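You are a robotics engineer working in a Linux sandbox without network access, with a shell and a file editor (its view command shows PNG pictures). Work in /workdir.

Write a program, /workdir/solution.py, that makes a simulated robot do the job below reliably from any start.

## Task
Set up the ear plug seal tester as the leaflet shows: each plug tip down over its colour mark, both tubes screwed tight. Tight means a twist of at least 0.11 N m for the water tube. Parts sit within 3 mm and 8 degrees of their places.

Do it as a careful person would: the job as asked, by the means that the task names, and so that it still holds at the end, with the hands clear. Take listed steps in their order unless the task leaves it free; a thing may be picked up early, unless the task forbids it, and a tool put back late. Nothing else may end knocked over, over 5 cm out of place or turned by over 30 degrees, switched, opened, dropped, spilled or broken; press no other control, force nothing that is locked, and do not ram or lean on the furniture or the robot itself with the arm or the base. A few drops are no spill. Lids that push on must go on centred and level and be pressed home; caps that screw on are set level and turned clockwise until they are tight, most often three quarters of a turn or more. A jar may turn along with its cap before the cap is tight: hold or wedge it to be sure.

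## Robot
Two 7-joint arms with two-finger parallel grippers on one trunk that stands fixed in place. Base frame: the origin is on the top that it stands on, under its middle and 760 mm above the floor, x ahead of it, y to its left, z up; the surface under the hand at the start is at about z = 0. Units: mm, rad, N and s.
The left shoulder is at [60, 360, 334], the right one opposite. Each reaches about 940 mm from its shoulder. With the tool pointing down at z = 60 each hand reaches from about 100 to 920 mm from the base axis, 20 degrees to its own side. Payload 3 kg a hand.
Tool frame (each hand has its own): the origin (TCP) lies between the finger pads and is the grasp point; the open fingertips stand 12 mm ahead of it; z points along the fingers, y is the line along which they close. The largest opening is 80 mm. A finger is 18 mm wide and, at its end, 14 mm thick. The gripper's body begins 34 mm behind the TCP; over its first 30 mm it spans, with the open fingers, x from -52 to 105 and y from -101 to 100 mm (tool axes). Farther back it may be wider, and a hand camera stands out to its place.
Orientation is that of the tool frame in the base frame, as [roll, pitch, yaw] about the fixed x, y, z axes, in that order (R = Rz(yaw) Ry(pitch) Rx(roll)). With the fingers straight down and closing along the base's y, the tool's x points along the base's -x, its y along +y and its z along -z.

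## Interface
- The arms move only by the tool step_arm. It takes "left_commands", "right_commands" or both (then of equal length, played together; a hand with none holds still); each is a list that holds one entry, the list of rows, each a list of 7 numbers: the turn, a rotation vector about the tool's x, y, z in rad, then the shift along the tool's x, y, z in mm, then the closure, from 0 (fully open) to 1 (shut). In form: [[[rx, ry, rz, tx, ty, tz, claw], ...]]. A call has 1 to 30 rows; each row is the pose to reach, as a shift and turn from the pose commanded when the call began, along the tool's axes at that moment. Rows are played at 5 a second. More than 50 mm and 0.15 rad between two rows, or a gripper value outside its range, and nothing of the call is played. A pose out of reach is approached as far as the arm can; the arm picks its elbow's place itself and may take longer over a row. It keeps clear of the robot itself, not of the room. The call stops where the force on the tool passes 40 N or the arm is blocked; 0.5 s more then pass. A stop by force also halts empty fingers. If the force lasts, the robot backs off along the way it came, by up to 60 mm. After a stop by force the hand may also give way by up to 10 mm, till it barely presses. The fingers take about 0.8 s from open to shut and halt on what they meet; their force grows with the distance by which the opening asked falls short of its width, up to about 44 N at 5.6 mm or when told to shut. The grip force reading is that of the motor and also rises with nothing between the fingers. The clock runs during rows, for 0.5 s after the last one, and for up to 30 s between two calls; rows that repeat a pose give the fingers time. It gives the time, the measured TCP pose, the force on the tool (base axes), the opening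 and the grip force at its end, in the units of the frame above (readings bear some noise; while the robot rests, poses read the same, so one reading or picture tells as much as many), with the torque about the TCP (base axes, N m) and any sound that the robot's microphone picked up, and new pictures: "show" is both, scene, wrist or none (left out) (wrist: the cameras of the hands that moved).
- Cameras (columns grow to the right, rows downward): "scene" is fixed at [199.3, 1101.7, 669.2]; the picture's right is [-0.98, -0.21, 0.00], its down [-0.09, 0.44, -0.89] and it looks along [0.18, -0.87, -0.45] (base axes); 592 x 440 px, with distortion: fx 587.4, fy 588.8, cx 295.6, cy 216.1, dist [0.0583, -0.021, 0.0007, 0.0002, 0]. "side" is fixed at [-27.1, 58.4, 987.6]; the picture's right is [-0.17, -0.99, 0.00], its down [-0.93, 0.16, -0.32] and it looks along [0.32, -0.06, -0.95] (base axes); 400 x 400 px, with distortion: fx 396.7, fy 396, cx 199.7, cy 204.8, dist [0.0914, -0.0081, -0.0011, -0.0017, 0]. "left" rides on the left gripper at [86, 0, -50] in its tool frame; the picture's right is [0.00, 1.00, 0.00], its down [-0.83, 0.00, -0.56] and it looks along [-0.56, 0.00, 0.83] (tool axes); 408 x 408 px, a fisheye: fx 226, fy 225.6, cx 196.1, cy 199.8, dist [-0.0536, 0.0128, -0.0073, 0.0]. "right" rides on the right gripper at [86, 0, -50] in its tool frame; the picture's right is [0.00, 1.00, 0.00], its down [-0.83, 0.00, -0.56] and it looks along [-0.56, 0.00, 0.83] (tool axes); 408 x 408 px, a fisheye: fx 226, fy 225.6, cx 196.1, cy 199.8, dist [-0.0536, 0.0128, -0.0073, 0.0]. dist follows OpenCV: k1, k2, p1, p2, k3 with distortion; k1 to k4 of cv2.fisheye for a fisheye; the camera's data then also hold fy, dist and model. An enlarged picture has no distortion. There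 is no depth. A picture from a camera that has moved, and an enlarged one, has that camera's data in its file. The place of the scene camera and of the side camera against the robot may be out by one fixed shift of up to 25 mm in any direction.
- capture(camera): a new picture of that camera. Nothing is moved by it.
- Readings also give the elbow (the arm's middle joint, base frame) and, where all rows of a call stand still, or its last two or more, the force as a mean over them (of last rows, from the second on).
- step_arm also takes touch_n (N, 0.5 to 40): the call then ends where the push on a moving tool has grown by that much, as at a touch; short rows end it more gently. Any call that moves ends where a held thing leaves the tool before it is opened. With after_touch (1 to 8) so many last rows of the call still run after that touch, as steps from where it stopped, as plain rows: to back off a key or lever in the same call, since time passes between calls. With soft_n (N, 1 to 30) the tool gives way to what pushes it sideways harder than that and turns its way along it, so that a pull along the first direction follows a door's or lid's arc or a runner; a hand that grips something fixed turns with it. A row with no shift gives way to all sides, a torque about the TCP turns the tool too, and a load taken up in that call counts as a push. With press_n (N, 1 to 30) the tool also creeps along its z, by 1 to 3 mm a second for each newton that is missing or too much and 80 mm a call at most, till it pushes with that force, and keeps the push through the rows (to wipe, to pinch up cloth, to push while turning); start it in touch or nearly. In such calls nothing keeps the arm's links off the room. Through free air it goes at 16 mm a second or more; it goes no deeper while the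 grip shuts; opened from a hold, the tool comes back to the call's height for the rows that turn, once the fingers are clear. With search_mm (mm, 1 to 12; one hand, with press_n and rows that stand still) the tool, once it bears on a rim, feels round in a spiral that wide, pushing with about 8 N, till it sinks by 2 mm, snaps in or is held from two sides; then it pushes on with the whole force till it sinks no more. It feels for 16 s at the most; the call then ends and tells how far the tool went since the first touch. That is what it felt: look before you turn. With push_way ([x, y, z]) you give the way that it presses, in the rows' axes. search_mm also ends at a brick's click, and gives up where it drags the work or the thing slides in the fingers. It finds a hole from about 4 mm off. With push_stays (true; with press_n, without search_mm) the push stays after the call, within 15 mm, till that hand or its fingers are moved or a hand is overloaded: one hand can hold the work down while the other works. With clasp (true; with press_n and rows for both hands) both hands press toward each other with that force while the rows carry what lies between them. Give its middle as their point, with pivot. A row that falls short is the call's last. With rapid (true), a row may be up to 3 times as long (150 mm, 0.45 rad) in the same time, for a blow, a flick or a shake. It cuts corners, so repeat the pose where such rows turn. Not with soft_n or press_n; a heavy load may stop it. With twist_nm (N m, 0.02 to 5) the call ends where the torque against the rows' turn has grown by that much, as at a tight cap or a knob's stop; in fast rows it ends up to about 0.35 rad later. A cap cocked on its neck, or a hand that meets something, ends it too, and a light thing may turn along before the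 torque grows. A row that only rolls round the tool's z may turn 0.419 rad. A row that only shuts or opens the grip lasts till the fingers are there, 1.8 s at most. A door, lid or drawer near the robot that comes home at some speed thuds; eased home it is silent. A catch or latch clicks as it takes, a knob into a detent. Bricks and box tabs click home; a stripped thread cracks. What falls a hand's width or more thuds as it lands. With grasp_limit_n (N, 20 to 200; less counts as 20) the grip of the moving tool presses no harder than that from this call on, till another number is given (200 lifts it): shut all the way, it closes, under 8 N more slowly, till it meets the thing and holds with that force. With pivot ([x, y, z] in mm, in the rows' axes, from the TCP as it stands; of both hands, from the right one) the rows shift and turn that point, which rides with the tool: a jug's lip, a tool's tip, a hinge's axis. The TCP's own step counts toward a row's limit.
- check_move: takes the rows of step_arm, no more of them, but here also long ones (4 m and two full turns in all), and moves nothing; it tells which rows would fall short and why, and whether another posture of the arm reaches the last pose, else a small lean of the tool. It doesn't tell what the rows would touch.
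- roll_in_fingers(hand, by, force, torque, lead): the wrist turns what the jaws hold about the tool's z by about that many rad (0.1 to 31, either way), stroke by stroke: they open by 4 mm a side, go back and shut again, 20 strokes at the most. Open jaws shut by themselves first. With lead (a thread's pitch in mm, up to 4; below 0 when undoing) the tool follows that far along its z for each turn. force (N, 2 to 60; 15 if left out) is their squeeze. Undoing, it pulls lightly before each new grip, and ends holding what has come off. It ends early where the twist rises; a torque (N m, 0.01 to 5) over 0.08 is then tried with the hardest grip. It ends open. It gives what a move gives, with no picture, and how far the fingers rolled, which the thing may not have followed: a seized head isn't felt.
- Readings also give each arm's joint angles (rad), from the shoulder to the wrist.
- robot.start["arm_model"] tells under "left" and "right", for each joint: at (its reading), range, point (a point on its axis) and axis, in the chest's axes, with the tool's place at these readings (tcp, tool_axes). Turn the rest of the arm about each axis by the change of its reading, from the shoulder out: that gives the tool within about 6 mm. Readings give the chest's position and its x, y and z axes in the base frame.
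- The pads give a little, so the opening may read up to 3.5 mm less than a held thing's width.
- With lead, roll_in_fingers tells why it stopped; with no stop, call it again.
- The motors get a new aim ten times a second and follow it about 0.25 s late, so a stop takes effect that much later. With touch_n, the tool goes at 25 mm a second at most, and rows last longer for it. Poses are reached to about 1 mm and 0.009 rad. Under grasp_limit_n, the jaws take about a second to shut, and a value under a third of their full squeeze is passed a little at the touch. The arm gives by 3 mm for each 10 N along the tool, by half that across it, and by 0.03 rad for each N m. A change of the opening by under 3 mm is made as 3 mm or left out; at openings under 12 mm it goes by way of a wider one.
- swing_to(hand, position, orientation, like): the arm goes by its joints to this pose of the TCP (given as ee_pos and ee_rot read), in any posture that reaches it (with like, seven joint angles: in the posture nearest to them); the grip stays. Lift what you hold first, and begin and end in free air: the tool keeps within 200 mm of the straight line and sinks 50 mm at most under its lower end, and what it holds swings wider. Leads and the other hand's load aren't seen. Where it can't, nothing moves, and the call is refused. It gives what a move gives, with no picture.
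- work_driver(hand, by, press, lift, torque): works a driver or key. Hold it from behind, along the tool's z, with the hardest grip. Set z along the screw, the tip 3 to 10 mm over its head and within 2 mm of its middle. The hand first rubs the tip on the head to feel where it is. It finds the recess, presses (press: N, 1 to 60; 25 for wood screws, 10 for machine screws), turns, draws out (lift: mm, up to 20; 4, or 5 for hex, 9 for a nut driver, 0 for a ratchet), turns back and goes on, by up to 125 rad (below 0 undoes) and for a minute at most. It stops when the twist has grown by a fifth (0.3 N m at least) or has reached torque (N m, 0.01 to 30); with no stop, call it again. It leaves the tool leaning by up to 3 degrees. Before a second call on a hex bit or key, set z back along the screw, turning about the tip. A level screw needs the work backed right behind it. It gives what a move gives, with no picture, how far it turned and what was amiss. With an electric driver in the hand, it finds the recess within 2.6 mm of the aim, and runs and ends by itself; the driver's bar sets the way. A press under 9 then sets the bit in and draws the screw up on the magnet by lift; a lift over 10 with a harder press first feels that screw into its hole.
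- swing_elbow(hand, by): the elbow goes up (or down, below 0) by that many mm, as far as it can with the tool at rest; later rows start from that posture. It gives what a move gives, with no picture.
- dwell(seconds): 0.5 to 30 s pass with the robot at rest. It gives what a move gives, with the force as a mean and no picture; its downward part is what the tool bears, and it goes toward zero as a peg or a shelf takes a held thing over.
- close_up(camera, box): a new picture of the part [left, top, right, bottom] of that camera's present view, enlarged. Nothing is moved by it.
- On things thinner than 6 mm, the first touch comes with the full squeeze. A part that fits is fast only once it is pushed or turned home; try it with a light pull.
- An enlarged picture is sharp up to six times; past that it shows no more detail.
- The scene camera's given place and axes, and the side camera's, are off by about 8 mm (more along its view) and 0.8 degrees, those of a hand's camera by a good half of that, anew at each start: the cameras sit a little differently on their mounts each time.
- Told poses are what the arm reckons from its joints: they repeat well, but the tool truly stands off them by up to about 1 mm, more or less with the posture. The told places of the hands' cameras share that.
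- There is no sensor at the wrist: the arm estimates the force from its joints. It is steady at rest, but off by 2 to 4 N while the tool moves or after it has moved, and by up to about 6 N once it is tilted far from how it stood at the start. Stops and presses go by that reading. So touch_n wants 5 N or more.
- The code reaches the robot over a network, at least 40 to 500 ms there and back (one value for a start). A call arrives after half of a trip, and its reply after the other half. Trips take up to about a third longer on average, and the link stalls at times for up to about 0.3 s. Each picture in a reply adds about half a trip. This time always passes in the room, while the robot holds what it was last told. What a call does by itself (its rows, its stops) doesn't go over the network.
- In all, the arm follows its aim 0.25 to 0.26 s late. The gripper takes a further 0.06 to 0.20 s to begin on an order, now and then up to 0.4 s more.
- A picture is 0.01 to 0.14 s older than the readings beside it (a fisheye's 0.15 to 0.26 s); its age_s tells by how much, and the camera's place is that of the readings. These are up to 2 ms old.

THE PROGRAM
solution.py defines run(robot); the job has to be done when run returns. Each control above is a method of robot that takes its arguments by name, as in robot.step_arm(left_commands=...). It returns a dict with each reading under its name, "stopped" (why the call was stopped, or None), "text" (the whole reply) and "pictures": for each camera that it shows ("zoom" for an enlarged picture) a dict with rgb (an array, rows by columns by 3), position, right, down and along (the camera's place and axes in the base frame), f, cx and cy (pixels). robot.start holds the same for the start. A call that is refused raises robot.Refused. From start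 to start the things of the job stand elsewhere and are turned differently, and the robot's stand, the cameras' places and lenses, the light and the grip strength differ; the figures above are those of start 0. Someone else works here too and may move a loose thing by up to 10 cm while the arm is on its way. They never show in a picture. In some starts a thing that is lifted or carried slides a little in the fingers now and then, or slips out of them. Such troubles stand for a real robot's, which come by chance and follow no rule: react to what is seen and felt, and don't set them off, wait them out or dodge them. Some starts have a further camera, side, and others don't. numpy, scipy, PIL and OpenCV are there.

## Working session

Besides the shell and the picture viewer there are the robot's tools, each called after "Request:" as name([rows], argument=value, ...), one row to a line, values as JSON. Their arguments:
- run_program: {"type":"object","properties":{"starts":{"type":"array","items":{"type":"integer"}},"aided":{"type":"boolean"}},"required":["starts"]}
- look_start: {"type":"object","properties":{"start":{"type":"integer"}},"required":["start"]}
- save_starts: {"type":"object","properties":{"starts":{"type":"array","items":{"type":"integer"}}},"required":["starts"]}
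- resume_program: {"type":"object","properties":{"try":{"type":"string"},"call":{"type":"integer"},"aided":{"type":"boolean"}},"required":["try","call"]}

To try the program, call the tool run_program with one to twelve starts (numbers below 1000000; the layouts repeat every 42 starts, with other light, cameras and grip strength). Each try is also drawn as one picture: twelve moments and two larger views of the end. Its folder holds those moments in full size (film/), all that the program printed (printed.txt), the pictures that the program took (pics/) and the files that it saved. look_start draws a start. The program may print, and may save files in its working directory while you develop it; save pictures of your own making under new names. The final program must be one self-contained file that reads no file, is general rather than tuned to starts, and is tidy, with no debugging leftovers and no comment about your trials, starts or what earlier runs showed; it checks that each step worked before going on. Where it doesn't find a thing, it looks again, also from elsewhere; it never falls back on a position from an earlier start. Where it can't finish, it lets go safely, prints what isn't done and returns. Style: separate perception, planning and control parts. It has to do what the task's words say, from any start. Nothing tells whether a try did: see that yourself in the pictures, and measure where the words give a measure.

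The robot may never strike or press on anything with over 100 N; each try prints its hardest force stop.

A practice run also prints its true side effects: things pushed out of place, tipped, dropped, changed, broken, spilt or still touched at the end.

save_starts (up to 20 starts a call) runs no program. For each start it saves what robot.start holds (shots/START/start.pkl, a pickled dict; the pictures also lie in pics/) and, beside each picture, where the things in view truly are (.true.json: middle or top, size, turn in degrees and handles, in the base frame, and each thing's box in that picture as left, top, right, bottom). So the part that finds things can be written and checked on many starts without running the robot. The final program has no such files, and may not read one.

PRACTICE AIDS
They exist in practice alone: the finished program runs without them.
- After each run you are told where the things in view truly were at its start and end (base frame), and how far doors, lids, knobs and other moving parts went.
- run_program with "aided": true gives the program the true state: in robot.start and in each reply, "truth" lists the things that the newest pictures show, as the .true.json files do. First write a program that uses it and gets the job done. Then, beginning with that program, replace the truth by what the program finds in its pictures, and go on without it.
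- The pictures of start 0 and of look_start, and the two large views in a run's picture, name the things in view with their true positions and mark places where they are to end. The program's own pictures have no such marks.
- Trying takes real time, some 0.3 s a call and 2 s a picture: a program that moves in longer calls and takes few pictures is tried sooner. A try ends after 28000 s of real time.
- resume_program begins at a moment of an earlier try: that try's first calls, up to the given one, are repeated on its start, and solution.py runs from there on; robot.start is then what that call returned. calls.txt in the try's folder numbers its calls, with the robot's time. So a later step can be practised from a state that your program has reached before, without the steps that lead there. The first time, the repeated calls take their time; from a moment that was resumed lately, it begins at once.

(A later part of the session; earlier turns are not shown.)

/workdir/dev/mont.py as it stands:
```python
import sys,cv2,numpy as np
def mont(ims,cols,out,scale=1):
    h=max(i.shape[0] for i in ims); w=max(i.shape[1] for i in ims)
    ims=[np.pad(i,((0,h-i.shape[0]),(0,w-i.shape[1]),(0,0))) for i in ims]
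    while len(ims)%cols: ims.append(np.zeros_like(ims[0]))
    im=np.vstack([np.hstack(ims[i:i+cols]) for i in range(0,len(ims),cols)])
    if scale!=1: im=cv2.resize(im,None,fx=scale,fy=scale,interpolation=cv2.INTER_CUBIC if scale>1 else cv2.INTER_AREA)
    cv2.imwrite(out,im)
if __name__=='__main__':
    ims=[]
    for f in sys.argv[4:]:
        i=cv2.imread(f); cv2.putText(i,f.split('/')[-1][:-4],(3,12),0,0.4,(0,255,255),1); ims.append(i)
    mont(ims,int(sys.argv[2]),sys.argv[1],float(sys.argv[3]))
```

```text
truly, at the end (base frame, mm): tester deck middle [298.0, -1.0, 77.0], turned -92.0 degrees; drip cup middle [298.0, -35.0, 38.0], turned 118.0 degrees; model ear canal middle [300.0, 33.0, 82.0], turned -174.0 degrees; test ear plug middle [300.0, 33.0, 95.0], turned 35.0 degrees; drip cup middle [299.0, 34.0, 38.0], turned -14.0 degrees; model ear canal middle [298.0, -35.0, 82.0], turned 136.0 degrees; test ear plug middle [298.0, -35.0, 95.0], turned 129.0 degrees; water tube middle [297.0, -35.0, 114.0], turned -7.0 degrees; water tube middle [299.0, 33.0, 114.0], turned -77.0 degrees; camera swivel arm middle [306.0, -585.0, 383.0], turned to -0.0 degrees (shut -90.0, open 90.0); camera head middle [303.0, -595.0, 386.0], turned to -0.0 degrees (shut -45.0, open 45.0); pocket camera middle [300.0, -601.0, 334.0], turned -112.0 degrees; mobile phone middle [253.0, -654.0, 324.0], turned -112.0 degrees; table tripod middle [301.0, -577.0, 182.0], turned -90.0 degrees
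truly, parts that move: right key slides from 0 (shut) to 1 (open) mm: -0 at the start, -0 to -0 on the way, -0 at the end; slash key slides from 0 (shut) to 1 (open) mm: -0 at the start, -0 to -0 on the way, -0 at the end; enter key slides from 0 (shut) to 1 (open) mm: -0 at the start, -0 to -0 on the way, -0 at the end; esc key slides from 0 (shut) to 1 (open) mm: -0 at the start, -0 to -0 on the way, -0 at the end; down key slides from 0 (shut) to 1 (open) mm: -0 at the start, -0 to -0 on the way, -0 at the end; camera swivel arm turns from -90 (shut) to 90 (open) degrees: -0 at the start, -0 to -0 on the way, -0 at the end; camera head turns from -45 (shut) to 45 (open) degrees: -0 at the start, -0 to -0 on the way, -0 at the end; right mouse button slides from 0 (shut) to 1 (open) mm: -0 at the start, -0 to -0 on the way, -0 at the end
Setback: the deck slipped out of the fingers.
The water tube bears a twist of 0.56 N m.
Setback: the water tube is no longer where it was.
The water tube bears a twist of 0.30 N m.
The tester is set up.

start 103233: the program ran to its end; ended at 747 s after 453 calls; force stops 0; side effects: none; picture: runs/025_start103233/film.png
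truly, at the start (base frame, mm): tester deck middle [349.0, 299.0, 24.0], turned -87.0 degrees; drip cup middle [280.0, 336.0, 29.0], turned 105.0 degrees; model ear canal middle [375.0, 41.0, 24.0], turned -76.0 degrees; test ear plug middle [363.0, -359.0, 15.0], turned 166.0 degrees; drip cup middle [185.0, 99.0, 24.0], turned 72.0 degrees; model ear canal middle [234.0, -277.0, 24.0], turned -117.0 degrees; test ear plug middle [269.0, 148.0, 24.0], turned 14.0 degrees; water tube middle [380.0, 109.0, 46.0], turned -143.0 degrees; water tube middle [386.0, -235.0, 46.0], turned 44.0 degrees; tester leaflet middle [560.0, 135.0, 133.0], turned -90.0 degrees; ear plug case lid middle [653.0, -137.0, 28.0], turned to 26.0 degrees (shut 0.0, open 170.0); ear plug case middle [656.0, -136.0, 8.0], turned -73.0 degrees; three-flange ear plug middle [709.0, -181.0, 6.0], turned 68.0 degrees; three-flange ear plug middle [687.0, -71.0, 6.0], turned -67.0 degrees; demonstration ear block middle [265.0, 484.0, 21.0], turned -90.0 degrees; ballpoint pen middle [690.0, -381.0, 5.0], turned 3.0 degrees
truly, at the end (base frame, mm): tester deck middle [297.0, 0.0, 77.0], turned -91.0 degrees; drip cup middle [298.0, 35.0, 38.0], turned 74.0 degrees; model ear canal middle [297.0, -34.0, 82.0], turned -105.0 degrees; test ear plug middle [298.0, 34.0, 95.0], turned -45.0 degrees; drip cup middle [297.0, -35.0, 38.0], turned -168.0 degrees; model ear canal middle [298.0, 34.0, 82.0], turned -117.0 degrees; test ear plug middle [297.0, -34.0, 95.0], turned 41.0 degrees; water tube middle [298.0, 34.0, 114.0], turned 141.0 degrees; water tube middle [297.0, -34.0, 114.0], turned 73.0 degrees; camera swivel arm middle [306.0, -585.0, 383.0], turned to -0.0 degrees (shut -90.0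, open 90.0); camera head middle [303.0, -595.0, 386.0], turned to -0.0 degrees (shut -45.0, open 45.0); pocket camera middle [300.0, -601.0, 334.0], turned -112.0 degrees; mobile phone middle [253.0, -654.0, 324.0], turned -112.0 degrees; table tripod middle [301.0, -577.0, 182.0], turned -90.0 degrees
truly, parts that move: ear plug case lid turns from 0 (shut) to 170 (open) degrees: 26 at the start, 26 to 26 on the way, 26 at the end; right mouse button slides from 0 (shut) to 1 (open) mm: -0 at the start, -0 to -0 on the way, -0 at the end; mouse wheel turns from 0 (shut) to 360 (open) degrees: -0 at the start, -0 to -0 on the way, -0 at the end; left mouse button slides from 0 (shut) to 1 (open) mm: -0 at the start, -0 to -0 on the way, -0 at the end; laptop power button slides from 0 (shut) to 1 (open) mm: -0 at the start, -0 to -0 on the way, -0 at the end; slash key slides from 0 (shut) to 1 (open) mm: -0 at the start, -0 to -0 on the way, -0 at the end; delete key slides from 0 (shut) to 1 (open) mm: -0 at the start, -0 to -0 on the way, -0 at the end; camera swivel arm turns from -90 (shut) to 90 (open) degrees: -0 at the start, -0 to -0 on the way, -0 at the end
The water tube bears a twist of 0.33 N m.
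The water tube bears a twist of 0.57 N m.
The tester is set up.

start 195215: the program ran to its end; ended at 965 s after 601 calls; force stops 0; side effects: none; picture: runs/025_start195215/film.png
truly, at the start (base frame, mm): tester deck middle [386.0, 251.0, 27.0], turned 85.0 degrees; drip cup middle [217.0, 328.0, 29.0], turned -113.0 degrees; model ear canal middle [381.0, 118.0, 24.0], turned 180.0 degrees; test ear plug middle [197.0, -19.0, 15.0], turned -108.0 degrees; drip cup middle [243.0, 132.0, 29.0], turned -149.0 degrees; model ear canal middle [292.0, -245.0, 24.0], turned 75.0 degrees; test ear plug middle [308.0, -294.0, 24.0], turned -98.0 degrees; water tube middle [436.0, -193.0, 46.0], turned -15.0 degrees; water tube middle [257.0, -319.0, 46.0], turned 22.0 degrees; tester leaflet middle [560.0, 135.0, 133.0], turned -90.0 degrees; usb plug middle [540.0, -426.0, 47.0], turned -154.0 degrees; laptop power plug middle [463.0, -468.0, 78.0], turned -154.0 degrees; right key middle [552.0, -481.0, 58.0], slid to -0.0 (shut 0.0, open 1.0); enter key middle [521.0, -502.0, 71.0], slid to -0.0 (shut 0.0, open 1.0); esc key middle [540.0, -499.0, 64.0], slid to -0.0 (shut 0.0, open 1.0); slash key middle [502.0, -505.0, 78.0], slid to -0.0 (shut 0.0, open 1.0)
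truly, at the end (base frame, mm): tester deck middle [297.0, 0.0, 77.0], turned 86.0 degrees; drip cup middle [295.0, -34.0, 38.0], turned -176.0 degrees; model ear canal middle [299.0, 34.0, 82.0], turned 176.0 degrees; test ear plug middle [299.0, 33.0, 95.0], turned -124.0 degrees; drip cup middle [298.0, 34.0, 38.0], turned 103.0 degrees; model ear canal middle [294.0, -34.0, 82.0], turned 147.0 degrees; test ear plug middle [295.0, -34.0, 95.0], turned -74.0 degrees; water tube middle [294.0, -34.0, 114.0], turned -3.0 degrees; water tube middle [299.0, 34.0, 114.0], turned 3.0 degrees; camera swivel arm middle [306.0, -585.0, 383.0], turned to -0.0 degrees (shut -90.0, open 90.0); camera head middle [303.0, -595.0, 386.0], turned to -0.0 degrees (shut -45.0, open 45.0); pocket camera middle [300.0, -601.0, 334.0], turned -112.0 degrees; camera record button middle [317.0, -600.0, 316.0], slid to -0.0 (shut 0.0, open 1.0); small camera plug middle [327.0, -612.0, 299.0], turned -112.0 degrees; mobile phone middle [253.0, -654.0, 324.0], turned -112.0 degrees; table tripod middle [301.0, -577.0, 182.0], turned -90.0 degrees
truly, parts that move: right key slides from 0 (shut) to 1 (open) mm: -0 at the start, -0 to -0 on the way, -0 at the end; enter key slides from 0 (shut) to 1 (open) mm: -0 at the start, -0 to -0 on the way, -0 at the end; esc key slides from 0 (shut) to 1 (open) mm: -0 at the start, -0 to -0 on the way, -0 at the end; slash key slides from 0 (shut) to 1 (open) mm: -0 at the start, -0 to -0 on the way, -0 at the end; camera swivel arm turns from -90 (shut) to 90 (open) degrees: -0 at the start, -0 to -0 on the way, -0 at the end; camera record button slides from 0 (shut) to 1 (open) mm: -0 at the start, -0 to -0 on the way, -0 at the end; right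 mouse button slides from 0 (shut) to 1 (open) mm: -0 at the start, -0 to -0 on the way, -0 at the end; mouse wheel turns from 0 (shut) to 360 (open) degrees: -0 at the start, -0 to -0 on the way, -0 at the end
Setback: the drip cup is no longer where it was.
Setback: the ear canal slipped out of the fingers.
The water tube bears a twist of 0.71 N m.
Setback: the water tube slipped out of the fingers.
The water tube bears a twist of 0.83 N m.
The tester is set up.

start 854618: the program ran to its end; ended at 946 s after 541 calls; force stops 0; side effects: none; picture: runs/025_start854618/film.png
truly, at the start (base frame, mm): tester deck middle [255.0, 331.0, 22.0], turned 162.0 degrees; drip cup middle [167.0, -4.0, 29.0], turned -175.0 degrees; model ear canal middle [340.0, -163.0, 24.0], turned 16.0 degrees; test ear plug middle [309.0, -255.0, 24.0], turned -70.0 degrees; drip cup middle [300.0, 235.0, 29.0], turned -45.0 degrees; model ear canal middle [131.0, -89.0, 11.0], turned 107.0 degrees; test ear plug middle [242.0, -226.0, 24.0], turned 88.0 degrees; water tube middle [451.0, -140.0, 37.0], turned -4.0 degrees; water tube middle [77.0, -245.0, 18.0], turned 82.0 degrees; sheet of notes middle [680.0, -398.0, 0.0], its own corners [[507.0, -365.0, 0.0], [691.0, -574.0, 0.0], [853.0, -431.0, 0.0], [668.0, -222.0, 1.0]], 100% lying open; ballpoint pen middle [640.0, -381.0, 5.0], turned 3.0 degrees; pen button middle [579.0, -385.0, 5.0], slid to -0.0 (shut 0.0, open 5.0); folded shot list middle [757.0, -464.0, 1.0], its own corners [[846.0, -457.0, 1.0], [846.0, -457.0, 1.0], [731.0, -550.0, 1.0], [731.0, -550.0, 1.0]], 53% lying open; usb plug middle [490.0, -426.0, 47.0], turned -154.0 degrees; right key middle [502.0, -481.0, 58.0],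 slid to -0.0 (shut 0.0, open 1.0); down key middle [510.0, -498.0, 58.0], slid to -0.0 (shut 0.0, open 1.0)
truly, at the end (base frame, mm): tester deck middle [249.0, 1.0, 77.0], turned -96.0 degrees; drip cup middle [252.0, 34.0, 38.0], turned -134.0 degrees; model ear canal middle [252.0, 34.0, 82.0], turned 20.0 degrees; test ear plug middle [252.0, 34.0, 95.0], turned -40.0 degrees; drip cup middle [247.0, -33.0, 38.0], turned -65.0 degrees; model ear canal middle [245.0, -33.0, 82.0], turned 122.0 degrees; test ear plug middle [245.0, -33.0, 95.0], turned -169.0 degrees; water tube middle [252.0, 35.0, 114.0], turned -9.0 degrees; water tube middle [246.0, -33.0, 114.0], turned 99.0 degrees; camera swivel arm middle [256.0, -585.0, 383.0], turned to -0.0 degrees (shut -90.0, open 90.0); camera head middle [253.0, -595.0, 386.0], turned to -0.0 degrees (shut -45.0, open 45.0); pocket camera middle [250.0, -601.0, 334.0], turned -112.0 degrees; small camera plug middle [277.0, -612.0, 299.0], turned -112.0 degrees; mobile phone middle [203.0, -654.0, 324.0], turned -112.0 degrees; table tripod middle [251.0, -577.0, 182.0], turned -90.0 degrees
truly, parts that move: pen button slides from 0 (shut) to 5 (open) mm: -0 at the start, -0 to -0 on the way, -0 at the end; right key slides from 0 (shut) to 1 (open) mm: -0 at the start, -0 to -0 on the way, -0 at the end; down key slides from 0 (shut) to 1 (open) mm: -0 at the start, -0 to -0 on the way, -0 at the end; ear plug case lid turns from 0 (shut) to 170 (open) degrees: 26 at the start, 26 to 26 on the way, 26 at the end; right mouse button slides from 0 (shut) to 1 (open) mm: -0 at the start, -0 to -0 on the way, -0 at the end; left mouse button slides from 0 (shut) to 1 (open) mm: -0 at the start, -0 to -0 on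 the way, -0 at the end; camera swivel arm turns from -90 (shut) to 90 (open) degrees: -0 at the start, -0 to -0 on the way, -0 at the end; camera head turns from -45 (shut) to 45 (open) degrees: -0 at the start, -0 to -0 on the way, -0 at the end
The water tube bears a twist of 0.29 N m.
The water tube bears a twist of 0.56 N m.
The tester is set up.

start 853947: the program ran to its end; ended at 1037 s after 625 calls; force stops 0; side effects: none; picture: runs/025_start853947/film.png
truly, at the start (base frame, mm): tester deck middle [358.0, 248.0, 27.0], turned 100.0 degrees; drip cup middle [257.0, 254.0, 29.0], turned -151.0 degrees; model ear canal middle [404.0, -186.0, 24.0], turned 56.0 degrees; test ear plug middle [227.0, 32.0, 24.0], turned -164.0 degrees; drip cup middle [228.0, 139.0, 29.0], turned 158.0 degrees; model ear canal middle [176.0, -294.0, 11.0], turned 92.0 degrees; test ear plug middle [321.0, -303.0, 24.0], turned -84.0 degrees; water tube middle [387.0, 52.0, 46.0], turned 94.0 degrees; water tube middle [439.0, -287.0, 46.0], turned -175.0 degrees; tester leaflet middle [560.0, 135.0, 133.0], turned -90.0 degrees; camera cable middle [414.0, -531.0, 132.0]; laptop power plug middle [463.0, -468.0, 78.0], turned -154.0 degrees; laptop lid middle [503.0, -648.0, 206.0], turned to 113.5 degrees (shut 0.0, open 135.0); slash key middle [502.0, -505.0, 78.0], slid to -0.0 (shut 0.0, open 1.0); camera swivel arm middle [306.0, -585.0, 383.0], turned to -0.0 degrees (shut -90.0, open 90.0); laptop power button middle [470.0, -524.0, 91.0], slid to -0.0 (shut 0.0, open 1.0)
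truly, at the end (base frame, mm): tester deck middle [297.0, 0.0, 77.0], turned -91.0 degrees; drip cup middle [296.0, -34.0, 38.0], turned 88.0 degrees; model ear canal middle [297.0, 34.0, 82.0], turned 133.0 degrees; test ear plug middle [297.0, 34.0, 95.0], turned -165.0 degrees; drip cup middle [298.0, 35.0, 38.0], turned -38.0 degrees; model ear canal middle [296.0, -34.0, 82.0], turned 114.0 degrees; test ear plug middle [297.0, -34.0, 95.0], turned -42.0 degrees; water tube middle [297.0, 34.0, 114.0], turned 3.0 degrees; water tube middle [296.0, -34.0, 114.0], turned -177.0 degrees; camera swivel arm middle [306.0, -585.0, 383.0], turned to -0.0 degrees (shut -90.0, open 90.0); camera head middle [303.0, -596.0, 386.0], turned to -0.0 degrees (shut -45.0, open 45.0); pocket camera middle [300.0, -601.0, 334.0], turned -112.0 degrees; camera record button middle [317.0, -600.0, 316.0], slid to -0.0 (shut 0.0, open 1.0); camera power button middle [311.0, -613.0, 316.0], slid to -0.0 (shut 0.0, open 1.0); small camera plug middle [327.0, -612.0, 299.0], turned -112.0 degrees; mobile phone middle [253.0, -655.0, 324.0], turned -112.0 degrees
truly, parts that move: laptop lid turns from 0 (shut) to 135 (open) degrees: 113.5 at the start, 113.5 to 113.5 on the way, 113.5 at the end; slash key slides from 0 (shut) to 1 (open) mm: -0 at the start, -0 to -0 on the way, -0 at the end; camera swivel arm turns from -90 (shut) to 90 (open) degrees: -0 at the start, -0 to -0 on the way, -0 at the end; laptop power button slides from 0 (shut) to 1 (open) mm: -0 at the start, -0 to -0 on the way, -0 at the end; camera record button slides from 0 (shut) to 1 (open) mm: -0 at the start, -0 to -0 on the way, -0 at the end; camera head turns from -45 (shut) to 45 (open) degrees: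 -0 at the start, -0 to -0 on the way, -0 at the end; camera power button slides from 0 (shut) to 1 (open) mm: -0 at the start, -0 to -0 on the way, -0 at the end; right mouse button slides from 0 (shut) to 1 (open) mm: -0 at the start, -0 to -0 on the way, -0 at the end
Setback: the hand touched something on its way.
Setback: the hand touched something on its way.
The water tube bears a twist of 0.28 N m.
The water tube bears a twist of 0.33 N m.
The tester is set up.

start 616399: the program ran to its end; ended at 934 s after 554 calls; force stops 0; side effects: none; picture: runs/025_start616399/film.png
truly, at the start (base frame, mm): tester deck middle [321.0, 278.0, 19.0], turned 96.0 degrees; drip cup middle [218.0, 218.0, 29.0], turned -99.0 degrees; model ear canal middle [430.0, 2.0, 24.0], turned 47.0 degrees; test ear plug middle [360.0, -300.0, 24.0], turned 6.0 degrees; drip cup middle [280.0, 144.0, 29.0], turned -176.0 degrees; model ear canal middle [436.0, -285.0, 24.0], turned 164.0 degrees; test ear plug middle [313.0, -325.0, 24.0], turned -154.0 degrees; water tube middle [530.0, -102.0, 18.0], turned -83.0 degrees; water tube middle [134.0, -136.0, 18.0], turned -79.0 degrees; tester leaflet middle [560.0, 135.0, 133.0], turned -90.0 degrees; usb plug middle [540.0, -426.0, 47.0], turned -154.0 degrees; laptop power plug middle [463.0, -468.0, 78.0], turned -154.0 degrees; right mouse button middle [448.0, -404.0, 25.0], slid to -0.0 (shut 0.0, open 1.0); computer mouse middle [474.0, -401.0, 17.0], turned -141.0 degrees; mouse wheel middle [455.0, -416.0, 24.0], turned to -0.0 degrees (shut 0.0, open 360.0); left mouse button middle [466.0, -426.0, 25.0], slid to -0.0 (shut 0.0, open 1.0)
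truly, at the end (base frame, mm): tester deck middle [294.0, 1.0, 77.0], turned 82.0 degrees; drip cup middle [298.0, 35.0, 38.0], turned 29.0 degrees; model ear canal middle [290.0, -33.0, 82.0], turned 101.0 degrees; test ear plug middle [299.0, 34.0, 95.0], turned 36.0 degrees; drip cup middle [290.0, -33.0, 38.0], turned 72.0 degrees; model ear canal middle [299.0, 34.0, 82.0], turned 159.0 degrees; test ear plug middle [290.0, -33.0, 95.0], turned -139.0 degrees; water tube middle [289.0, -33.0, 114.0], turned 98.0 degrees; water tube middle [299.0, 34.0, 114.0], turned -173.0 degrees; camera swivel arm middle [306.0, -585.0, 383.0], turned to -0.0 degrees (shut -90.0, open 90.0); camera head middle [303.0, -595.0, 386.0], turned to -0.0 degrees (shut -45.0, open 45.0); pocket camera middle [300.0, -601.0, 334.0], turned -112.0 degrees; mobile phone middle [253.0, -654.0, 324.0], turned -112.0 degrees; table tripod middle [301.0, -577.0, 182.0], turned -90.0 degrees
truly, parts that move: right mouse button slides from 0 (shut) to 1 (open) mm: -0 at the start, -0 to -0 on the way, -0 at the end; mouse wheel turns from 0 (shut) to 360 (open) degrees: -0 at the start, -0 to -0 on the way, -0 at the end; left mouse button slides from 0 (shut) to 1 (open) mm: -0 at the start, -0 to -0 on the way, -0 at the end; slash key slides from 0 (shut) to 1 (open) mm: -0 at the start, -0 to -0 on the way, -0 at the end; ear plug case lid turns from 0 (shut) to 170 (open) degrees: 26 at the start, 26 to 26 on the way, 26 at the end; right key slides from 0 (shut) to 1 (open) mm: -0 at the start, -0 to -0 on the way, -0 at the end; laptop power button slides from 0 (shut) to 1 (open) mm: -0 at the start, -0 to -0 on the way, -0 at the end; camera swivel arm turns from -90 (shut)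 to 90 (open) degrees: -0 at the start, -0 to -0 on the way, -0 at the end
The water tube bears a twist of 0.80 N m.
The water tube bears a twist of 0.66 N m.
The tester is set up.

start 178556: the program ran to its end; ended at 908 s after 549 calls; force stops 0; side effects: none; picture: runs/025_start178556/film.png
truly, at the start (base frame, mm): tester deck middle [381.0, 230.0, 27.0], turned -90.0 degrees; drip cup middle [227.0, 276.0, 29.0], turned -113.0 degrees; model ear canal middle [422.0, -72.0, 24.0], turned -162.0 degrees; test ear plug middle [327.0, -344.0, 24.0], turned 117.0 degrees; drip cup middle [242.0, 340.0, 29.0], turned -94.0 degrees; model ear canal middle [281.0, -311.0, 24.0], turned -140.0 degrees; test ear plug middle [184.0, -290.0, 6.0], turned -106.0 degrees; water tube middle [395.0, 28.0, 46.0], turned -133.0 degrees; water tube middle [526.0, -247.0, 18.0], turned 91.0 degrees; tester leaflet middle [560.0, 135.0, 133.0], turned -90.0 degrees; usb plug middle [540.0, -426.0, 47.0], turned -154.0 degrees; ear plug case lid middle [653.0, -137.0, 28.0], turned to 26.0 degrees (shut 0.0, open 170.0); laptop power plug middle [463.0, -468.0, 78.0], turned -154.0 degrees; right key middle [552.0, -481.0, 58.0], slid to -0.0 (shut 0.0, open 1.0); ear plug case middle [655.0, -136.0, 8.0], turned -73.0 degrees; slash key middle [502.0, -505.0, 78.0], slid to -0.0 (shut 0.0, open 1.0)
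truly, at the end (base frame, mm): tester deck middle [297.0, 0.0, 77.0], turned -91.0 degrees; drip cup middle [297.0, 35.0, 38.0], turned 67.0 degrees; model ear canal middle [298.0, 35.0, 82.0], turned -72.0 degrees; test ear plug middle [298.0, 35.0, 95.0], turned 110.0 degrees; drip cup middle [297.0, -33.0, 38.0], turned 161.0 degrees; model ear canal middle [297.0, -33.0, 82.0], turned -169.0 degrees; test ear plug middle [297.0, -33.0, 95.0], turned -115.0 degrees; water tube middle [297.0, 34.0, 114.0], turned -164.0 degrees; water tube middle [297.0, -34.0, 114.0], turned -16.0 degrees; camera swivel arm middle [306.0, -585.0, 383.0], turned to -0.0 degrees (shut -90.0, open 90.0); camera head middle [303.0, -596.0, 386.0], turned to -0.0 degrees (shut -45.0, open 45.0); pocket camera middle [300.0, -601.0, 334.0], turned -112.0 degrees; mobile phone middle [253.0, -655.0, 324.0], turned -112.0 degrees; table tripod middle [301.0, -578.0, 182.0], turned -90.0 degrees
truly, parts that move: ear plug case lid turns from 0 (shut) to 170 (open) degrees: 26 at the start, 26 to 26 on the way, 26 at the end; right key slides from 0 (shut) to 1 (open) mm: -0 at the start, -0 to -0 on the way, -0 at the end; slash key slides from 0 (shut) to 1 (open) mm: -0 at the start, -0 to -0 on the way, -0 at the end; enter key slides from 0 (shut) to 1 (open) mm: -0 at the start, -0 to -0 on the way, -0 at the end; right mouse button slides from 0 (shut) to 1 (open) mm: -0 at the start, -0 to -0 on the way, -0 at the end; mouse wheel turns from 0 (shut) to 360 (open) degrees: -0 at the start, -0 to -0 on the way, -0 at the end; left mouse button slides from 0 (shut) to 1 (open) mm: -0 at the start, -0 to -0 on the way, -0 at the end; laptop power button slides from 0 (shut) to 1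 (open) mm: -0 at the start, -0 to -0 on the way, -0 at the end
The water tube bears a twist of 0.24 N m.
The water tube bears a twist of 0.58 N m.
The tester is set up.

start 186222: the program ran to its end; ended at 1279 s after 814 calls; force stops 0; side effects: none; picture: runs/025_start186222/film.png
truly, at the start (base frame, mm): tester deck middle [381.0, 230.0, 27.0], turned -90.0 degrees; drip cup middle [168.0, 151.0, 18.0], turned -89.0 degrees; model ear canal middle [399.0, -220.0, 24.0], turned -173.0 degrees; test ear plug middle [305.0, -318.0, 24.0], turned -179.0 degrees; drip cup middle [298.0, 244.0, 29.0], turned -42.0 degrees; model ear canal middle [236.0, -276.0, 24.0], turned 81.0 degrees; test ear plug middle [190.0, -53.0, 6.0], turned 87.0 degrees; water tube middle [490.0, -186.0, 37.0], turned 100.0 degrees; water tube middle [517.0, -286.0, 19.0], turned 100.0 degrees; tester leaflet middle [560.0, 135.0, 133.0], turned -90.0 degrees; usb plug middle [540.0, -426.0, 47.0], turned -154.0 degrees; right key middle [552.0, -481.0, 58.0], slid to -0.0 (shut 0.0, open 1.0); pen button middle [629.0, -385.0, 5.0], slid to -0.0 (shut 0.0, open 5.0); laptop power plug middle [463.0, -468.0, 78.0], turned -154.0 degrees; esc key middle [540.0, -499.0, 64.0], slid to -0.0 (shut 0.0, open 1.0); enter key middle [521.0, -502.0, 71.0], slid to -0.0 (shut 0.0, open 1.0)
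truly, at the end (base frame, mm): tester deck middle [297.0, 0.0, 77.0], turned -90.0 degrees; drip cup middle [297.0, -34.0, 38.0], turned 100.0 degrees; model ear canal middle [297.0, 33.0, 82.0], turned -171.0 degrees; test ear plug middle [297.0, 33.0, 95.0], turned 171.0 degrees; drip cup middle [297.0, 34.0, 38.0], turned -177.0 degrees; model ear canal middle [297.0, -35.0, 82.0], turned 59.0 degrees; test ear plug middle [298.0, -35.0, 95.0], turned 21.0 degrees; water tube middle [297.0, 34.0, 114.0], turned 129.0 degrees; water tube middle [297.0, -34.0, 114.0], turned -61.0 degrees; camera swivel arm middle [306.0, -585.0, 383.0], turned to -0.0 degrees (shut -90.0, open 90.0); camera head middle [303.0, -595.0, 386.0], turned to -0.0 degrees (shut -45.0, open 45.0); pocket camera middle [300.0, -601.0, 334.0], turned -112.0 degrees; camera record button middle [317.0, -600.0, 316.0], slid to -0.0 (shut 0.0, open 1.0); camera power button middle [312.0, -613.0, 316.0], slid to -0.0 (shut 0.0, open 1.0); small camera plug middle [327.0, -612.0, 299.0], turned -112.0 degrees; mobile phone middle [253.0, -654.0, 324.0], turned -112.0 degrees
truly, parts that move: right key slides from 0 (shut) to 1 (open) mm: -0 at the start, -0 to -0 on the way, -0 at the end; pen button slides from 0 (shut) to 5 (open) mm: -0 at the start, -0 to -0 on the way, -0 at the end; esc key slides from 0 (shut) to 1 (open) mm: -0 at the start, -0 to -0 on the way, -0 at the end; enter key slides from 0 (shut) to 1 (open) mm: -0 at the start, -0 to -0 on the way, -0 at the end; slash key slides from 0 (shut) to 1 (open) mm: -0 at the start, -0 to -0 on the way, -0 at the end; camera swivel arm turns from -90 (shut) to 90 (open) degrees: -0 at the start, -0 to -0 on the way, -0 at the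 end; camera head turns from -45 (shut) to 45 (open) degrees: -0 at the start, -0 to -0 on the way, -0 at the end; camera record button slides from 0 (shut) to 1 (open) mm: -0 at the start, -0 to -0 on the way, -0 at the end
Setback: the drip cup slipped out of the fingers.
Setback: the drip cup slipped out of the fingers.
Setback: the deck slipped out of the fingers.
The water tube bears a twist of 0.50 N m.
The water tube bears a twist of 0.22 N m.
The tester is set up.

start 6673: the program ran to its end; ended at 1054 s after 606 calls; force stops 0; side effects: none; picture: runs/025_start6673/film.png
truly, at the start (base frame, mm): tester deck middle [216.0, 218.0, 19.0], turned 65.0 degrees; drip cup middle [218.0, 389.0, 18.0], turned 171.0 degrees; model ear canal middle [324.0, 149.0, 24.0], turned 124.0 degrees; test ear plug middle [232.0, -320.0, 24.0], turned 74.0 degrees; drip cup middle [330.0, 393.0, 18.0], turned -1.0 degrees; model ear canal middle [212.0, 63.0, 24.0], turned -65.0 degrees; test ear plug middle [229.0, -268.0, 24.0], turned -107.0 degrees; water tube middle [494.0, -198.0, 37.0], turned 49.0 degrees; water tube middle [410.0, -266.0, 46.0], turned 78.0 degrees; tester leaflet middle [560.0, 135.0, 133.0], turned -90.0 degrees; ear plug case lid middle [653.0, -137.0, 28.0], turned to 26.0 degrees (shut 0.0, open 170.0); ear plug case middle [656.0, -136.0, 8.0], turned -73.0 degrees; three-flange ear plug middle [687.0, -71.0, 6.0], turned -67.0 degrees; three-flange ear plug middle [709.0, -181.0, 6.0], turned 68.0 degrees; right mouse button middle [448.0, -404.0, 25.0], slid to -0.0 (shut 0.0, open 1.0); usb plug middle [540.0, -426.0, 47.0], turned -154.0 degrees
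truly, at the end (base frame, mm): tester deck middle [297.0, 0.0, 77.0], turned 90.0 degrees; drip cup middle [297.0, -34.0, 38.0], turned -147.0 degrees; model ear canal middle [297.0, 34.0, 82.0], turned 138.0 degrees; test ear plug middle [297.0, 34.0, 95.0], turned 59.0 degrees; drip cup middle [297.0, 35.0, 38.0], turned -135.0 degrees; model ear canal middle [297.0, -34.0, 82.0], turned 10.0 degrees; test ear plug middle [297.0, -34.0, 95.0], turned -3.0 degrees; water tube middle [297.0, 34.0, 114.0], turned -12.0 degrees; water tube middle [297.0, -34.0, 114.0], turned 108.0 degrees; camera swivel arm middle [306.0, -585.0, 383.0], turned to -0.0 degrees (shut -90.0, open 90.0); camera head middle [303.0, -595.0, 386.0], turned to -0.0 degrees (shut -45.0, open 45.0); pocket camera middle [300.0, -601.0, 334.0], turned -112.0 degrees; mobile phone middle [253.0, -654.0, 324.0], turned -112.0 degrees; table tripod middle [301.0, -577.0, 182.0], turned -90.0 degrees
truly, parts that move: ear plug case lid turns from 0 (shut) to 170 (open) degrees: 26 at the start, 26 to 26 on the way, 26 at the end; right mouse button slides from 0 (shut) to 1 (open) mm: -0 at the start, -0 to -0 on the way, -0 at the end; camera swivel arm turns from -90 (shut) to 90 (open) degrees: -0 at the start, -0 to -0 on the way, -0 at the end; camera head turns from -45 (shut) to 45 (open) degrees: -0 at the start, -0 to -0 on the way, -0 at the end; mouse wheel turns from 0 (shut) to 360 (open) degrees: -0 at the start, -0 to -0 on the way, -0 at the end; left mouse button slides from 0 (shut) to 1 (open) mm: -0 at the start, -0 to -0 on the way, -0 at the end; right key slides from 0 (shut) to 1 (open) mm: -0 at the start, -0 to -0 on the way, -0 at the end; slash key slides from 0 (shut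) to 1 (open) mm: -0 at the start, -0 to -0 on the way, -0 at the end
Setback: the drip cup is no longer where it was.
The water tube bears a twist of 0.25 N m.
The water tube bears a twist of 0.30 N m.
The tester is set up.
```

```bash
cd /workdir && ls runs/025_start616399 runs/025_start616399/film; ls runs/025_start616399/pics | tail -8; tail -90 runs/025_start616399/calls.txt | cut -c1-170; cat dev/lib.py dev/t_tw.py dev/tail.py dev/lg.py
```

```text
runs/025_start616399:
calls.txt
film
film.png
pics
printed.txt
solution.py

runs/025_start616399/film:
00_0s.png
01_32s.png
02_69s.png
03_108s.png
04_153s.png
05_216s.png
06_334s.png
07_461s.png
08_603s.png
09_705s.png
10_827s.png
11_934s.png
548_zoom.json
548_zoom.png
549_zoom.json
549_zoom.png
608_zoom.json
608_zoom.png
609_zoom.json
609_zoom.png
465 766.1 s swing_to
466 767.3 s step_arm
467 767.4 s close_up
468 769.0 s step_arm
469 773.2 s step_arm
470 773.4 s close_up
471 774.8 s step_arm
472 776.6 s step_arm
473 777.9 s step_arm
474 780.1 s step_arm
475 781.6 s step_arm
476 782.6 s step_arm
477 784.4 s swing_to
478 785.6 s step_arm
479 785.8 s close_up
480 789.1 s step_arm
481 789.2 s close_up
482 790.8 s step_arm
483 792.0 s step_arm
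484 794.7 s step_arm
485 796.1 s step_arm
486 797.8 s step_arm
487 799.6 s step_arm
488 801.2 s swing_to
489 802.5 s step_arm
490 802.6 s close_up
491 802.9 s close_up
492 804.5 s step_arm
493 806.7 s step_arm
494 806.9 s close_up
495 807.2 s close_up
496 808.8 s step_arm
497 813.0 s step_arm
498 815.3 s step_arm
499 816.5 s step_arm
500 817.7 s step_arm
501 820.0 s step_arm
502 822.2 s step_arm
503 823.4 s step_arm
504 824.9 s step_arm
505 827.1 s step_arm
506 830.5 s step_arm
507 831.8 s step_arm
508 834.0 s step_arm
509 836.2 s step_arm
510 837.5 s step_arm
511 839.2 s step_arm
512 846.5 s step_arm
513 849.5 s step_arm
514 850.7 s step_arm
515 853.0 s step_arm
516 855.2 s step_arm
517 856.5 s step_arm
518 857.7 s step_arm
519 864.7 s step_arm
520 866.0 s step_arm
521 868.2 s step_arm
522 870.4 s step_arm
523 871.6 s step_arm
524 873.3 s step_arm
525 875.4 s step_arm
526 878.9 s step_arm
527 880.1 s step_arm
528 882.4 s step_arm
529 884.6 s step_arm
530 885.9 s step_arm
531 887.3 s step_arm
532 888.5 s step_arm
533 891.6 s step_arm
534 892.8 s step_arm
535 895.0 s step_arm
536 897.3 s step_arm
537 898.5 s step_arm
538 899.9 s step_arm
539 906.6 s step_arm
540 907.8 s step_arm
541 910.1 s step_arm
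542 912.4 s step_arm
543 913.6 s step_arm
544 915.3 s step_arm
545 918.7 s step_arm
546 921.8 s step_arm
547 923.8 s step_arm
548 925.1 s step_arm
549 926.1 s step_arm
550 928.1 s step_arm
551 928.3 s close_up
552 928.6 s close_up
553 931.1 s step_arm
554 933.5 s swing_to
import glob,pickle,os,time,sys
for _f in sorted(glob.glob('/workdir/dev/src/*.py')): exec(compile(open(_f).read(),_f,'exec'))
np.set_printoptions(precision=2,suppress=True,linewidth=170)
cv2.setNumThreads(1)
from mont import mont
def draw(pic,items,k=1,txt=''):
    im=cv2.resize(np.ascontiguousarray(pic.rgb[:,:,::-1]),None,fx=k,fy=k,interpolation=cv2.INTER_CUBIC)
    for n,p in enumerate(items):
        m=Match(p.shape,p.pose,pic,0.7); tr=m.trust(m.errors(p.pose))/np.maximum(m.plain,1e-3)
        for u,t in zip((pic.project(apply(p.pose,m.points))+0.5)*k-0.5,tr): cv2.circle(im,(int(u[0]*16),int(u[1]*16)),16,(0,255,0) if t>0.3 else (0,0,255),-1,cv2.LINE_AA,4)
    for i,t in enumerate(txt.split('\n')): cv2.putText(im,t,(3,16+18*i),0,0.6,(0,255,255),1,cv2.LINE_AA)
    return im
def mk(e,mount=MOUNT):
    p=e['pic']; return Picture(p['rgb'],e['tool']@mount,p['f'],(p['cx'],p['cy']),[s.moved(e['tool']) for s in hand_solids(e['gap'])[:5]])
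def tilt(p): return np.degrees(angle_between(p.axis,Z))
SHP={s.name:s for s in [STAND,CUP,CANAL,TUBE,DECK,*PLUGS.values()]}
def load(run): return pickle.load(open(glob.glob(f'/workdir/runs/{run}/log.pkl')[0],'rb'))
def pic(e): return Picture(cv2.imdecode(e['rgb'],1),e['pose'],e['f'],e['c'],[Solid(*b) for b in e['blinds']])
def show(run,idx,cols=4,scale=1,out='../tmp/a.png'):
    L=load(run); mont([draw(pic(L[i]),[Part(SHP[f[1]],f[2]) for f in L[i]['fits']],1,f'{i} '+' '.join('%s %.2f'%(f[0],f[3]) for f in L[i]['fits'])) for i in idx],cols,out,scale)
import pickle,sys,glob,numpy as np
for f in sorted(glob.glob('/workdir/runs/%s/log.pkl'%sys.argv[1])):
    L=pickle.load(open(f,'rb')); first={}; last={}; tilt={}
    deck=[t for e in L for t in e['truth'] if t['name']=='tester deck'][-1]['centre']
    for e in L:
        can={np.sign(t['centre'][1]-deck[1]):t['yaw'] for t in e['truth'] if t['name']=='model ear canal'}
        for t in e['truth']:
            d=np.array(t['centre'])-deck; s=np.sign(d[1])
            if abs(d[0])<8 and abs(abs(d[1])-34)<6:
                tilt[t['name'][:9],s]=t['tilt']
                if t['name']=='water tube' and s in can:
                    if d[2]>60: first[s]=t['yaw']-can[s]
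                    else: last[s]=t['yaw']-can[s]
    print(f.split('/')[-2],[round((last[s]-first[s]+180)%360-180) for s in last if s in first], 'max tilt', max(tilt.values()), len(tilt))


# ---------------- dev logging ----------------
import pickle, time, traceback
np.set_printoptions(precision=1, suppress=True, linewidth=200)
LOG, LINES, STATE = [], [], {'t': 0, 'truth': []}
TN = {'drip cup': 'drip cup', 'ear canal': 'model ear canal', 'yellow plug': 'test ear plug', 'black plug': 'test ear plug', 'deck': 'tester deck', 'water tube': 'water tube', 'stand': 'tester stand'}
def say(*a): LINES.append('%d %.0f ' % (STATE.get('n', 0), STATE['t']) + ' '.join(str(x) for x in a))
def desc(p):
    s = '%s %s t%.0f r%.2f' % (p.shape.name, p.middle, np.degrees(angle_between(p.axis, Z)), p.score)
    T = [t for t in STATE['truth'] if t['name'] == TN[p.shape.name]]
    if T:
        t = min(T, key=lambda t: norm(p.middle - t['centre'])); s += ' | err %s t%d' % (p.middle - t['centre'], t['tilt']) + (' y%d' % t['yaw']) * (p.shape is TUBE)
    return s + ' #%d' % (len(LOG) - 1)
def wrap(owner, name, after):
    f = owner[name] if isinstance(owner, dict) else getattr(owner, name)
    def g(*a, **k):
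        t0 = time.process_time(); r = f(*a, **k); after(r, time.process_time() - t0, *a, **k); return r
    if isinstance(owner, dict): owner[name] = g
    else: setattr(owner, name, g)
def _call(r, dt, self, control, **k):
    STATE['n'] = STATE.get('n', 0) + 1; STATE['t'] = self.readings['t']
    if r.get('truth'): STATE['truth'] = r['truth']
    if control == 'check_move': return say('CHECK', r['text'][-170:].replace('\n', ' '))
    if control == 'dwell' and k['seconds'] == 0.5: return say('DWELL', r['left_torque'], r['right_torque'])
    side = k.get('hand') or ('left' if 'left_commands' in k else 'right')
    opts = {n: v for n, v in k.items() if n in ('touch_n', 'press_n', 'search_mm', 'twist_nm', 'grasp_limit_n')}
    extra = [l.replace('the force on the tool changed by as much as was asked', 'TOUCH').replace(' (right hand)', '').replace(' (left hand)', '').split('; the commanded')[0][:110] for l in r['text'].split('\n') if not l.startswith(('t:', 'left_', 'right_', 'chest', 'head', 'stops so far')) and 'joints allow' not in l] if control != 'close_up' else []
    if extra or set(opts) - {'touch_n'} or opts.get('touch_n') == 6:
        say('  ', control[:5], side[0], opts, *[r[side + '_' + n] for n in ('ee_pos', 'wrist_force', 'torque', 'finger_gap')], 'q7 %.2f' % r[side + '_joint angles'][6], extra)
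wrap(Link, 'call', _call)
def _look(r, dt, self, *a, **k):
    LOG.append(dict(rgb=cv2.imencode('.png', r.rgb)[1], pose=r.pose, f=r.focal, c=r.centre, blinds=[(b.pose, b.half, b.rounded) for b in r.blinds], tool=self.pose, truth=STATE['truth'], side=self.side, fits=[], call=STATE['n']))
    r.index = len(LOG) - 1
wrap(Arm, 'look', _look)
def noter(tag, arg):
    def f(r, dt, *a, **k):
        pics = a[arg] if isinstance(a[arg], list) else [a[arg]]
        LOG[pics[-1].index]['fits'].append((tag, r.shape.name, r.pose, r.score, a[0].pose, [p.index for p in pics], [p.pose for p in [Part(STAND, STATE['crew'].scene.bench)]])); say(tag, desc(r))
    return f
wrap(globals(), 'locate', noter('loc', 1)); wrap(globals(), 'locate_held', noter('held', 1)); wrap(globals(), 'locate_seated', noter('seat', 1))
def _seek(r, dt, shape, poses, pics, *a, **k): STATE['seek'] = r
wrap(globals(), 'seek', _seek)
def _tester(r, dt, self, *a, **k):
    p = STATE['seek']; LOG[-1]['fits'].append(('tester', p.shape.name, p.pose, p.score, None, [len(LOG) - 1], None)); say('tester', desc(p), 'yaw %.1f' % np.degrees(to_step(self.crew.scene.stand)[2]))
wrap(Scout, 'look_at_tester', _tester)
wrap(Crew, '__init__', lambda r, dt, self, robot: STATE.update(crew=self))
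wrap(Scout, 'calibrate', lambda r, dt, self, arm: say('cal', arm.side, r, spot(self.crew.scene.stand)))
wrap(Scout, 'survey', lambda r, dt, self, shapes, known: say('SURVEY %d/%d cpu %.0f' % (len(self.crew.scene.loose), len(shapes), dt)))
wrap(Fitter, 'plan', lambda r, dt, *a: say('PLAN', r[0].side, r[1].shape.name, 'final' if r[2].final else spot(r[2].goal), 'lean %.0f' % np.degrees(np.arctan2(-r[2].grip.pose[0, 2], -r[2].grip.pose[2, 2])), spot(r[2].grip.pose), 'open %.0f cost %.1f/%.1f cpu %.0f' % (r[2].pick.opening, r[2].pick.cost, r[2].cost, dt)))
_sw = Arm.swing
def _swing(self, joints, pose=None):
    q0 = self.joints; o = STATE['crew'].other(self).joints
    try: r = _sw(self, joints, pose)
    except Refusal: say('REFUSED', self.side, q0.round(2).tolist(), joints.round(2).tolist(), o.round(2).tolist()); SW.append((self.side, q0, joints, o, None)); raise
    SW.append((self.side, q0, joints, o, self.joints))
    if np.abs(self.joints - joints)[[1, 3, 4, 5, 6]].max() > 0.3: say('QDIFF', joints.round(2).tolist(), self.joints.round(2).tolist())
    return r
Arm.swing = _swing; SW = []
wrap(Router, 'route', lambda r, dt, self, a, b, *k: r is None and (say('NOROUTE', a.round(2).tolist(), b.round(2).tolist(), self.link_clearance(np.array([a, b])), self.space.clearance(self.body, self.chain.tool(np.array([a, b]))))))
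def _screw(r, dt, self, arm):
    say('TWISTED', arm.side, '%.2f' % r)
wrap(Fitter, 'proof_twist', _screw)
_init = Setback.__init__
Setback.__init__ = lambda self, *a: (_init(self, *a), say('SETBACK', *a))[0]
_run = run
def run(robot):
    w = time.time()
    try: _run(robot)
    except Exception: say(traceback.format_exc()); print(traceback.format_exc()[-600:])
    finally:
        print('t %.0f wall %.0f pics %d' % (STATE['t'], time.time() - w, len(LOG)))
        open('log.txt', 'w').write('\n'.join(LINES) + '\n'); pickle.dump(SW, open('sw.pkl', 'wb')); pickle.dump(LOG, open('log.pkl', 'wb'))
import sys,re,glob
run=sys.argv[1]; a=int(sys.argv[2]) if len(sys.argv)>2 else 0; b=int(sys.argv[3]) if len(sys.argv)>3 else 10**9; pat=sys.argv[4] if len(sys.argv)>4 else ''
for f in sorted(glob.glob(f'/workdir/runs/{run}/log.txt')):
    L=open(f).read().split('\n'); out=[]
    for l in L:
        if ' SURVEY ' in l and pat!='all':
            while out and ' loc ' in out[-1]: out.pop()
        out.append(l)
    print('==',f.split('/')[-2])
    for l in out:
        m=re.match(r'\d+',l)
        if m and not a<=int(m.group())<=b: continue
        if pat and pat!='all' and not re.search(pat,l): continue
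        l=re.sub(r"[',{}]",'',l); l=re.sub(r' +',' ',l).replace('[ ','[').replace(' ]',']').replace(' []','').replace('step_ ','').replace('stopped in ','').replace('the torque grew by the amount asked','TWIST').replace('grasp_limit_n','grip').replace('water ','').replace('drip ','').replace('ear canal','canal')
        if l: print(l[:200])
```

View /workdir/runs/025_start616399/film.png

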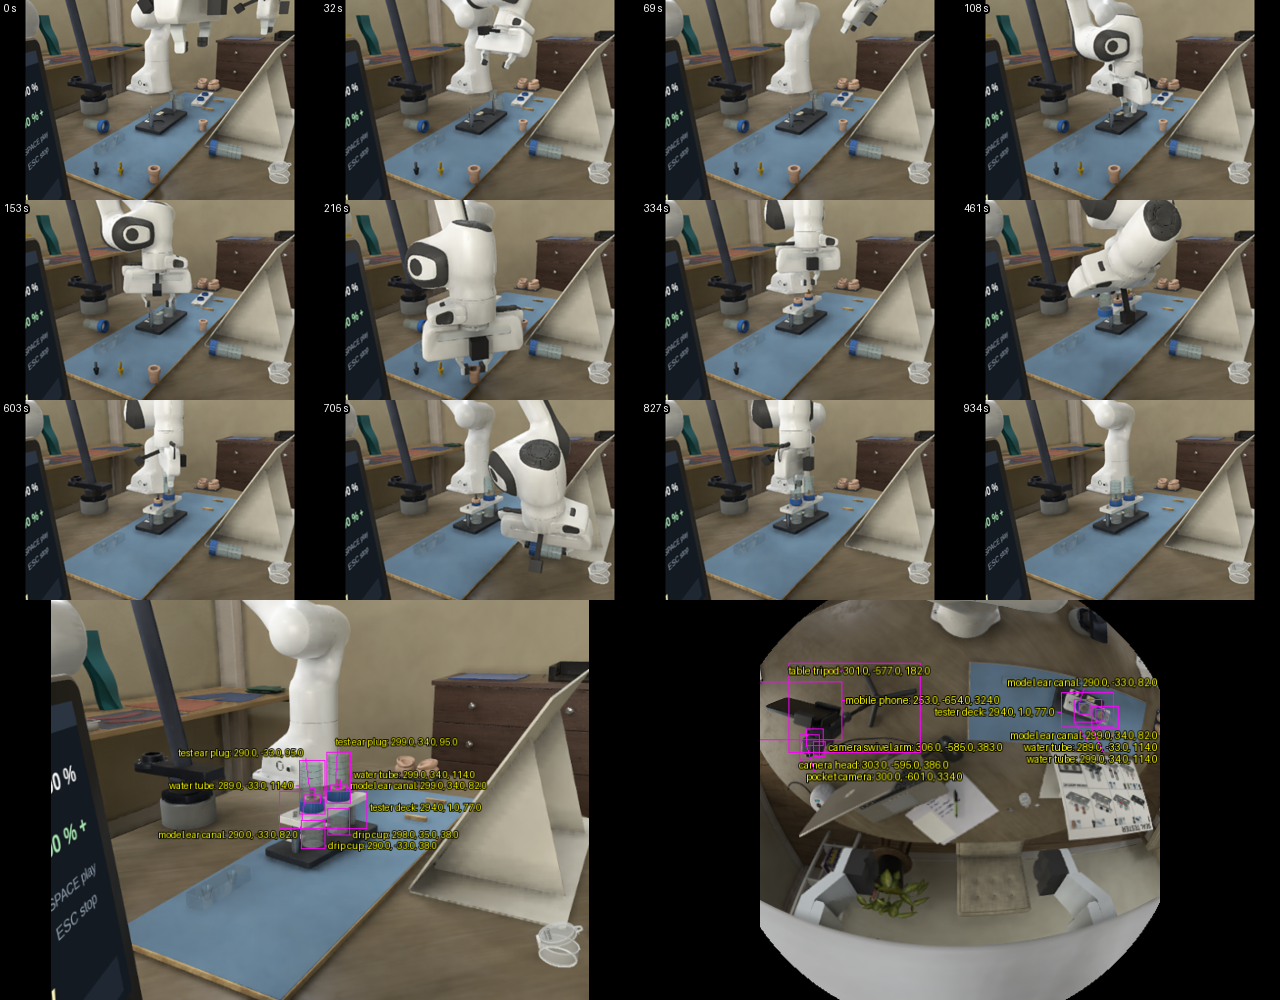

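```bash
cd /workdir/dev && export OMP_NUM_THREADS=1 && for r in ../runs/02[234]_start*; do echo -n "$(basename $r) "; grep ' tester ' $r/log.txt | sed 's/.*yaw //' | sed -n '1p;$p' | tr '\n' ' '; grep TWISTED $r/log.txt | awk '{printf "%s:%s ", $4,$5}'; echo; done
```

```text
022_start131 -0.4 -0.7 left:0.30 left:0.48 
022_start133 0.2 -3.7 left:0.52 left:0.58 
022_start134 -0.1 -0.7 left:0.17 left:0.33 left:0.17 left:0.08 left:0.06 left:0.09 left:0.11 left:0.18 left:0.18 left:0.22 left:0.25 
022_start137 -0.2 -0.6 left:0.12 left:0.33 left:0.46 
022_start140 -0.1 -5.4 right:0.64 right:0.64 
022_start150 0.1 -0.6 right:0.25 left:0.16 left:0.41 
022_start155 -0.1 -3.8 left:0.69 left:0.15 left:0.16 left:0.19 left:0.38 
022_start162 -0.2 -0.7 left:0.30 right:0.52 
022_start163 -0.1 -0.6 left:0.28 left:0.42 
022_start166 0.2 -2.6 left:0.60 left:0.54 
022_start170 -0.1 -0.9 left:0.19 left:0.52 left:0.32 
022_start171 -0.2 -0.8 left:0.47 left:0.44 
023_start220056 -0.0 -0.8 left:0.24 left:0.36 left:0.17 left:0.22 left:0.18 
023_start346935 -0.1 -0.6 right:0.52 left:0.16 left:0.47 
023_start355741 -0.1 -0.6 left:0.13 left:0.19 left:0.33 left:0.34 
023_start44112 0.1 -0.5 left:0.18 left:0.34 left:0.01 left:0.00 left:0.13 left:-0.02 left:0.34 
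023_start497620 0.1 -1.0 left:0.23 left:0.16 left:0.23 left:0.86 
023_start645007 -0.0 -0.6 left:0.35 left:0.26 
023_start733666 -0.1 -0.4 left:0.34 left:0.47 
023_start75575 0.1 -5.2 left:0.57 left:0.29 
023_start861462 -0.2 -0.5 left:0.15 left:0.36 left:0.16 left:0.58 
023_start897346 -0.1 -0.3 left:0.55 left:0.46 
023_start901539 -0.1 -3.3 left:0.55 right:0.61 
023_start954414 0.0 -0.4 left:0.34 left:0.62 
024_start144548 -0.1 -0.6 right:0.18 right:0.52 left:0.15 left:0.37 
024_start159997 -0.1 -0.8 left:0.59 left:0.19 left:0.51 
024_start22248 -0.1 -0.9 left:0.64 left:0.41 
024_start302473 -0.1 -0.3 left:0.27 left:0.40 
024_start343540 0.1 -4.2 left:0.54 left:0.70 
024_start347368 -0.3 -0.6 left:0.48 left:0.59 
024_start515864 -0.1 -1.7 right:0.16 right:0.39 left:0.15 left:0.22 
024_start528215 -0.2 -4.1 left:0.60 left:0.66 
024_start565940 -0.3 -5.3 left:0.61 left:0.81 
024_start649761 -0.0 -0.5 left:0.44 left:0.17 left:0.37 
024_start752539 -0.0 -1.9 left:0.37 left:0.59 
024_start794079 -0.1 -0.8 left:0.23 left:0.18 left:0.23 left:0.18 left:0.31 
```

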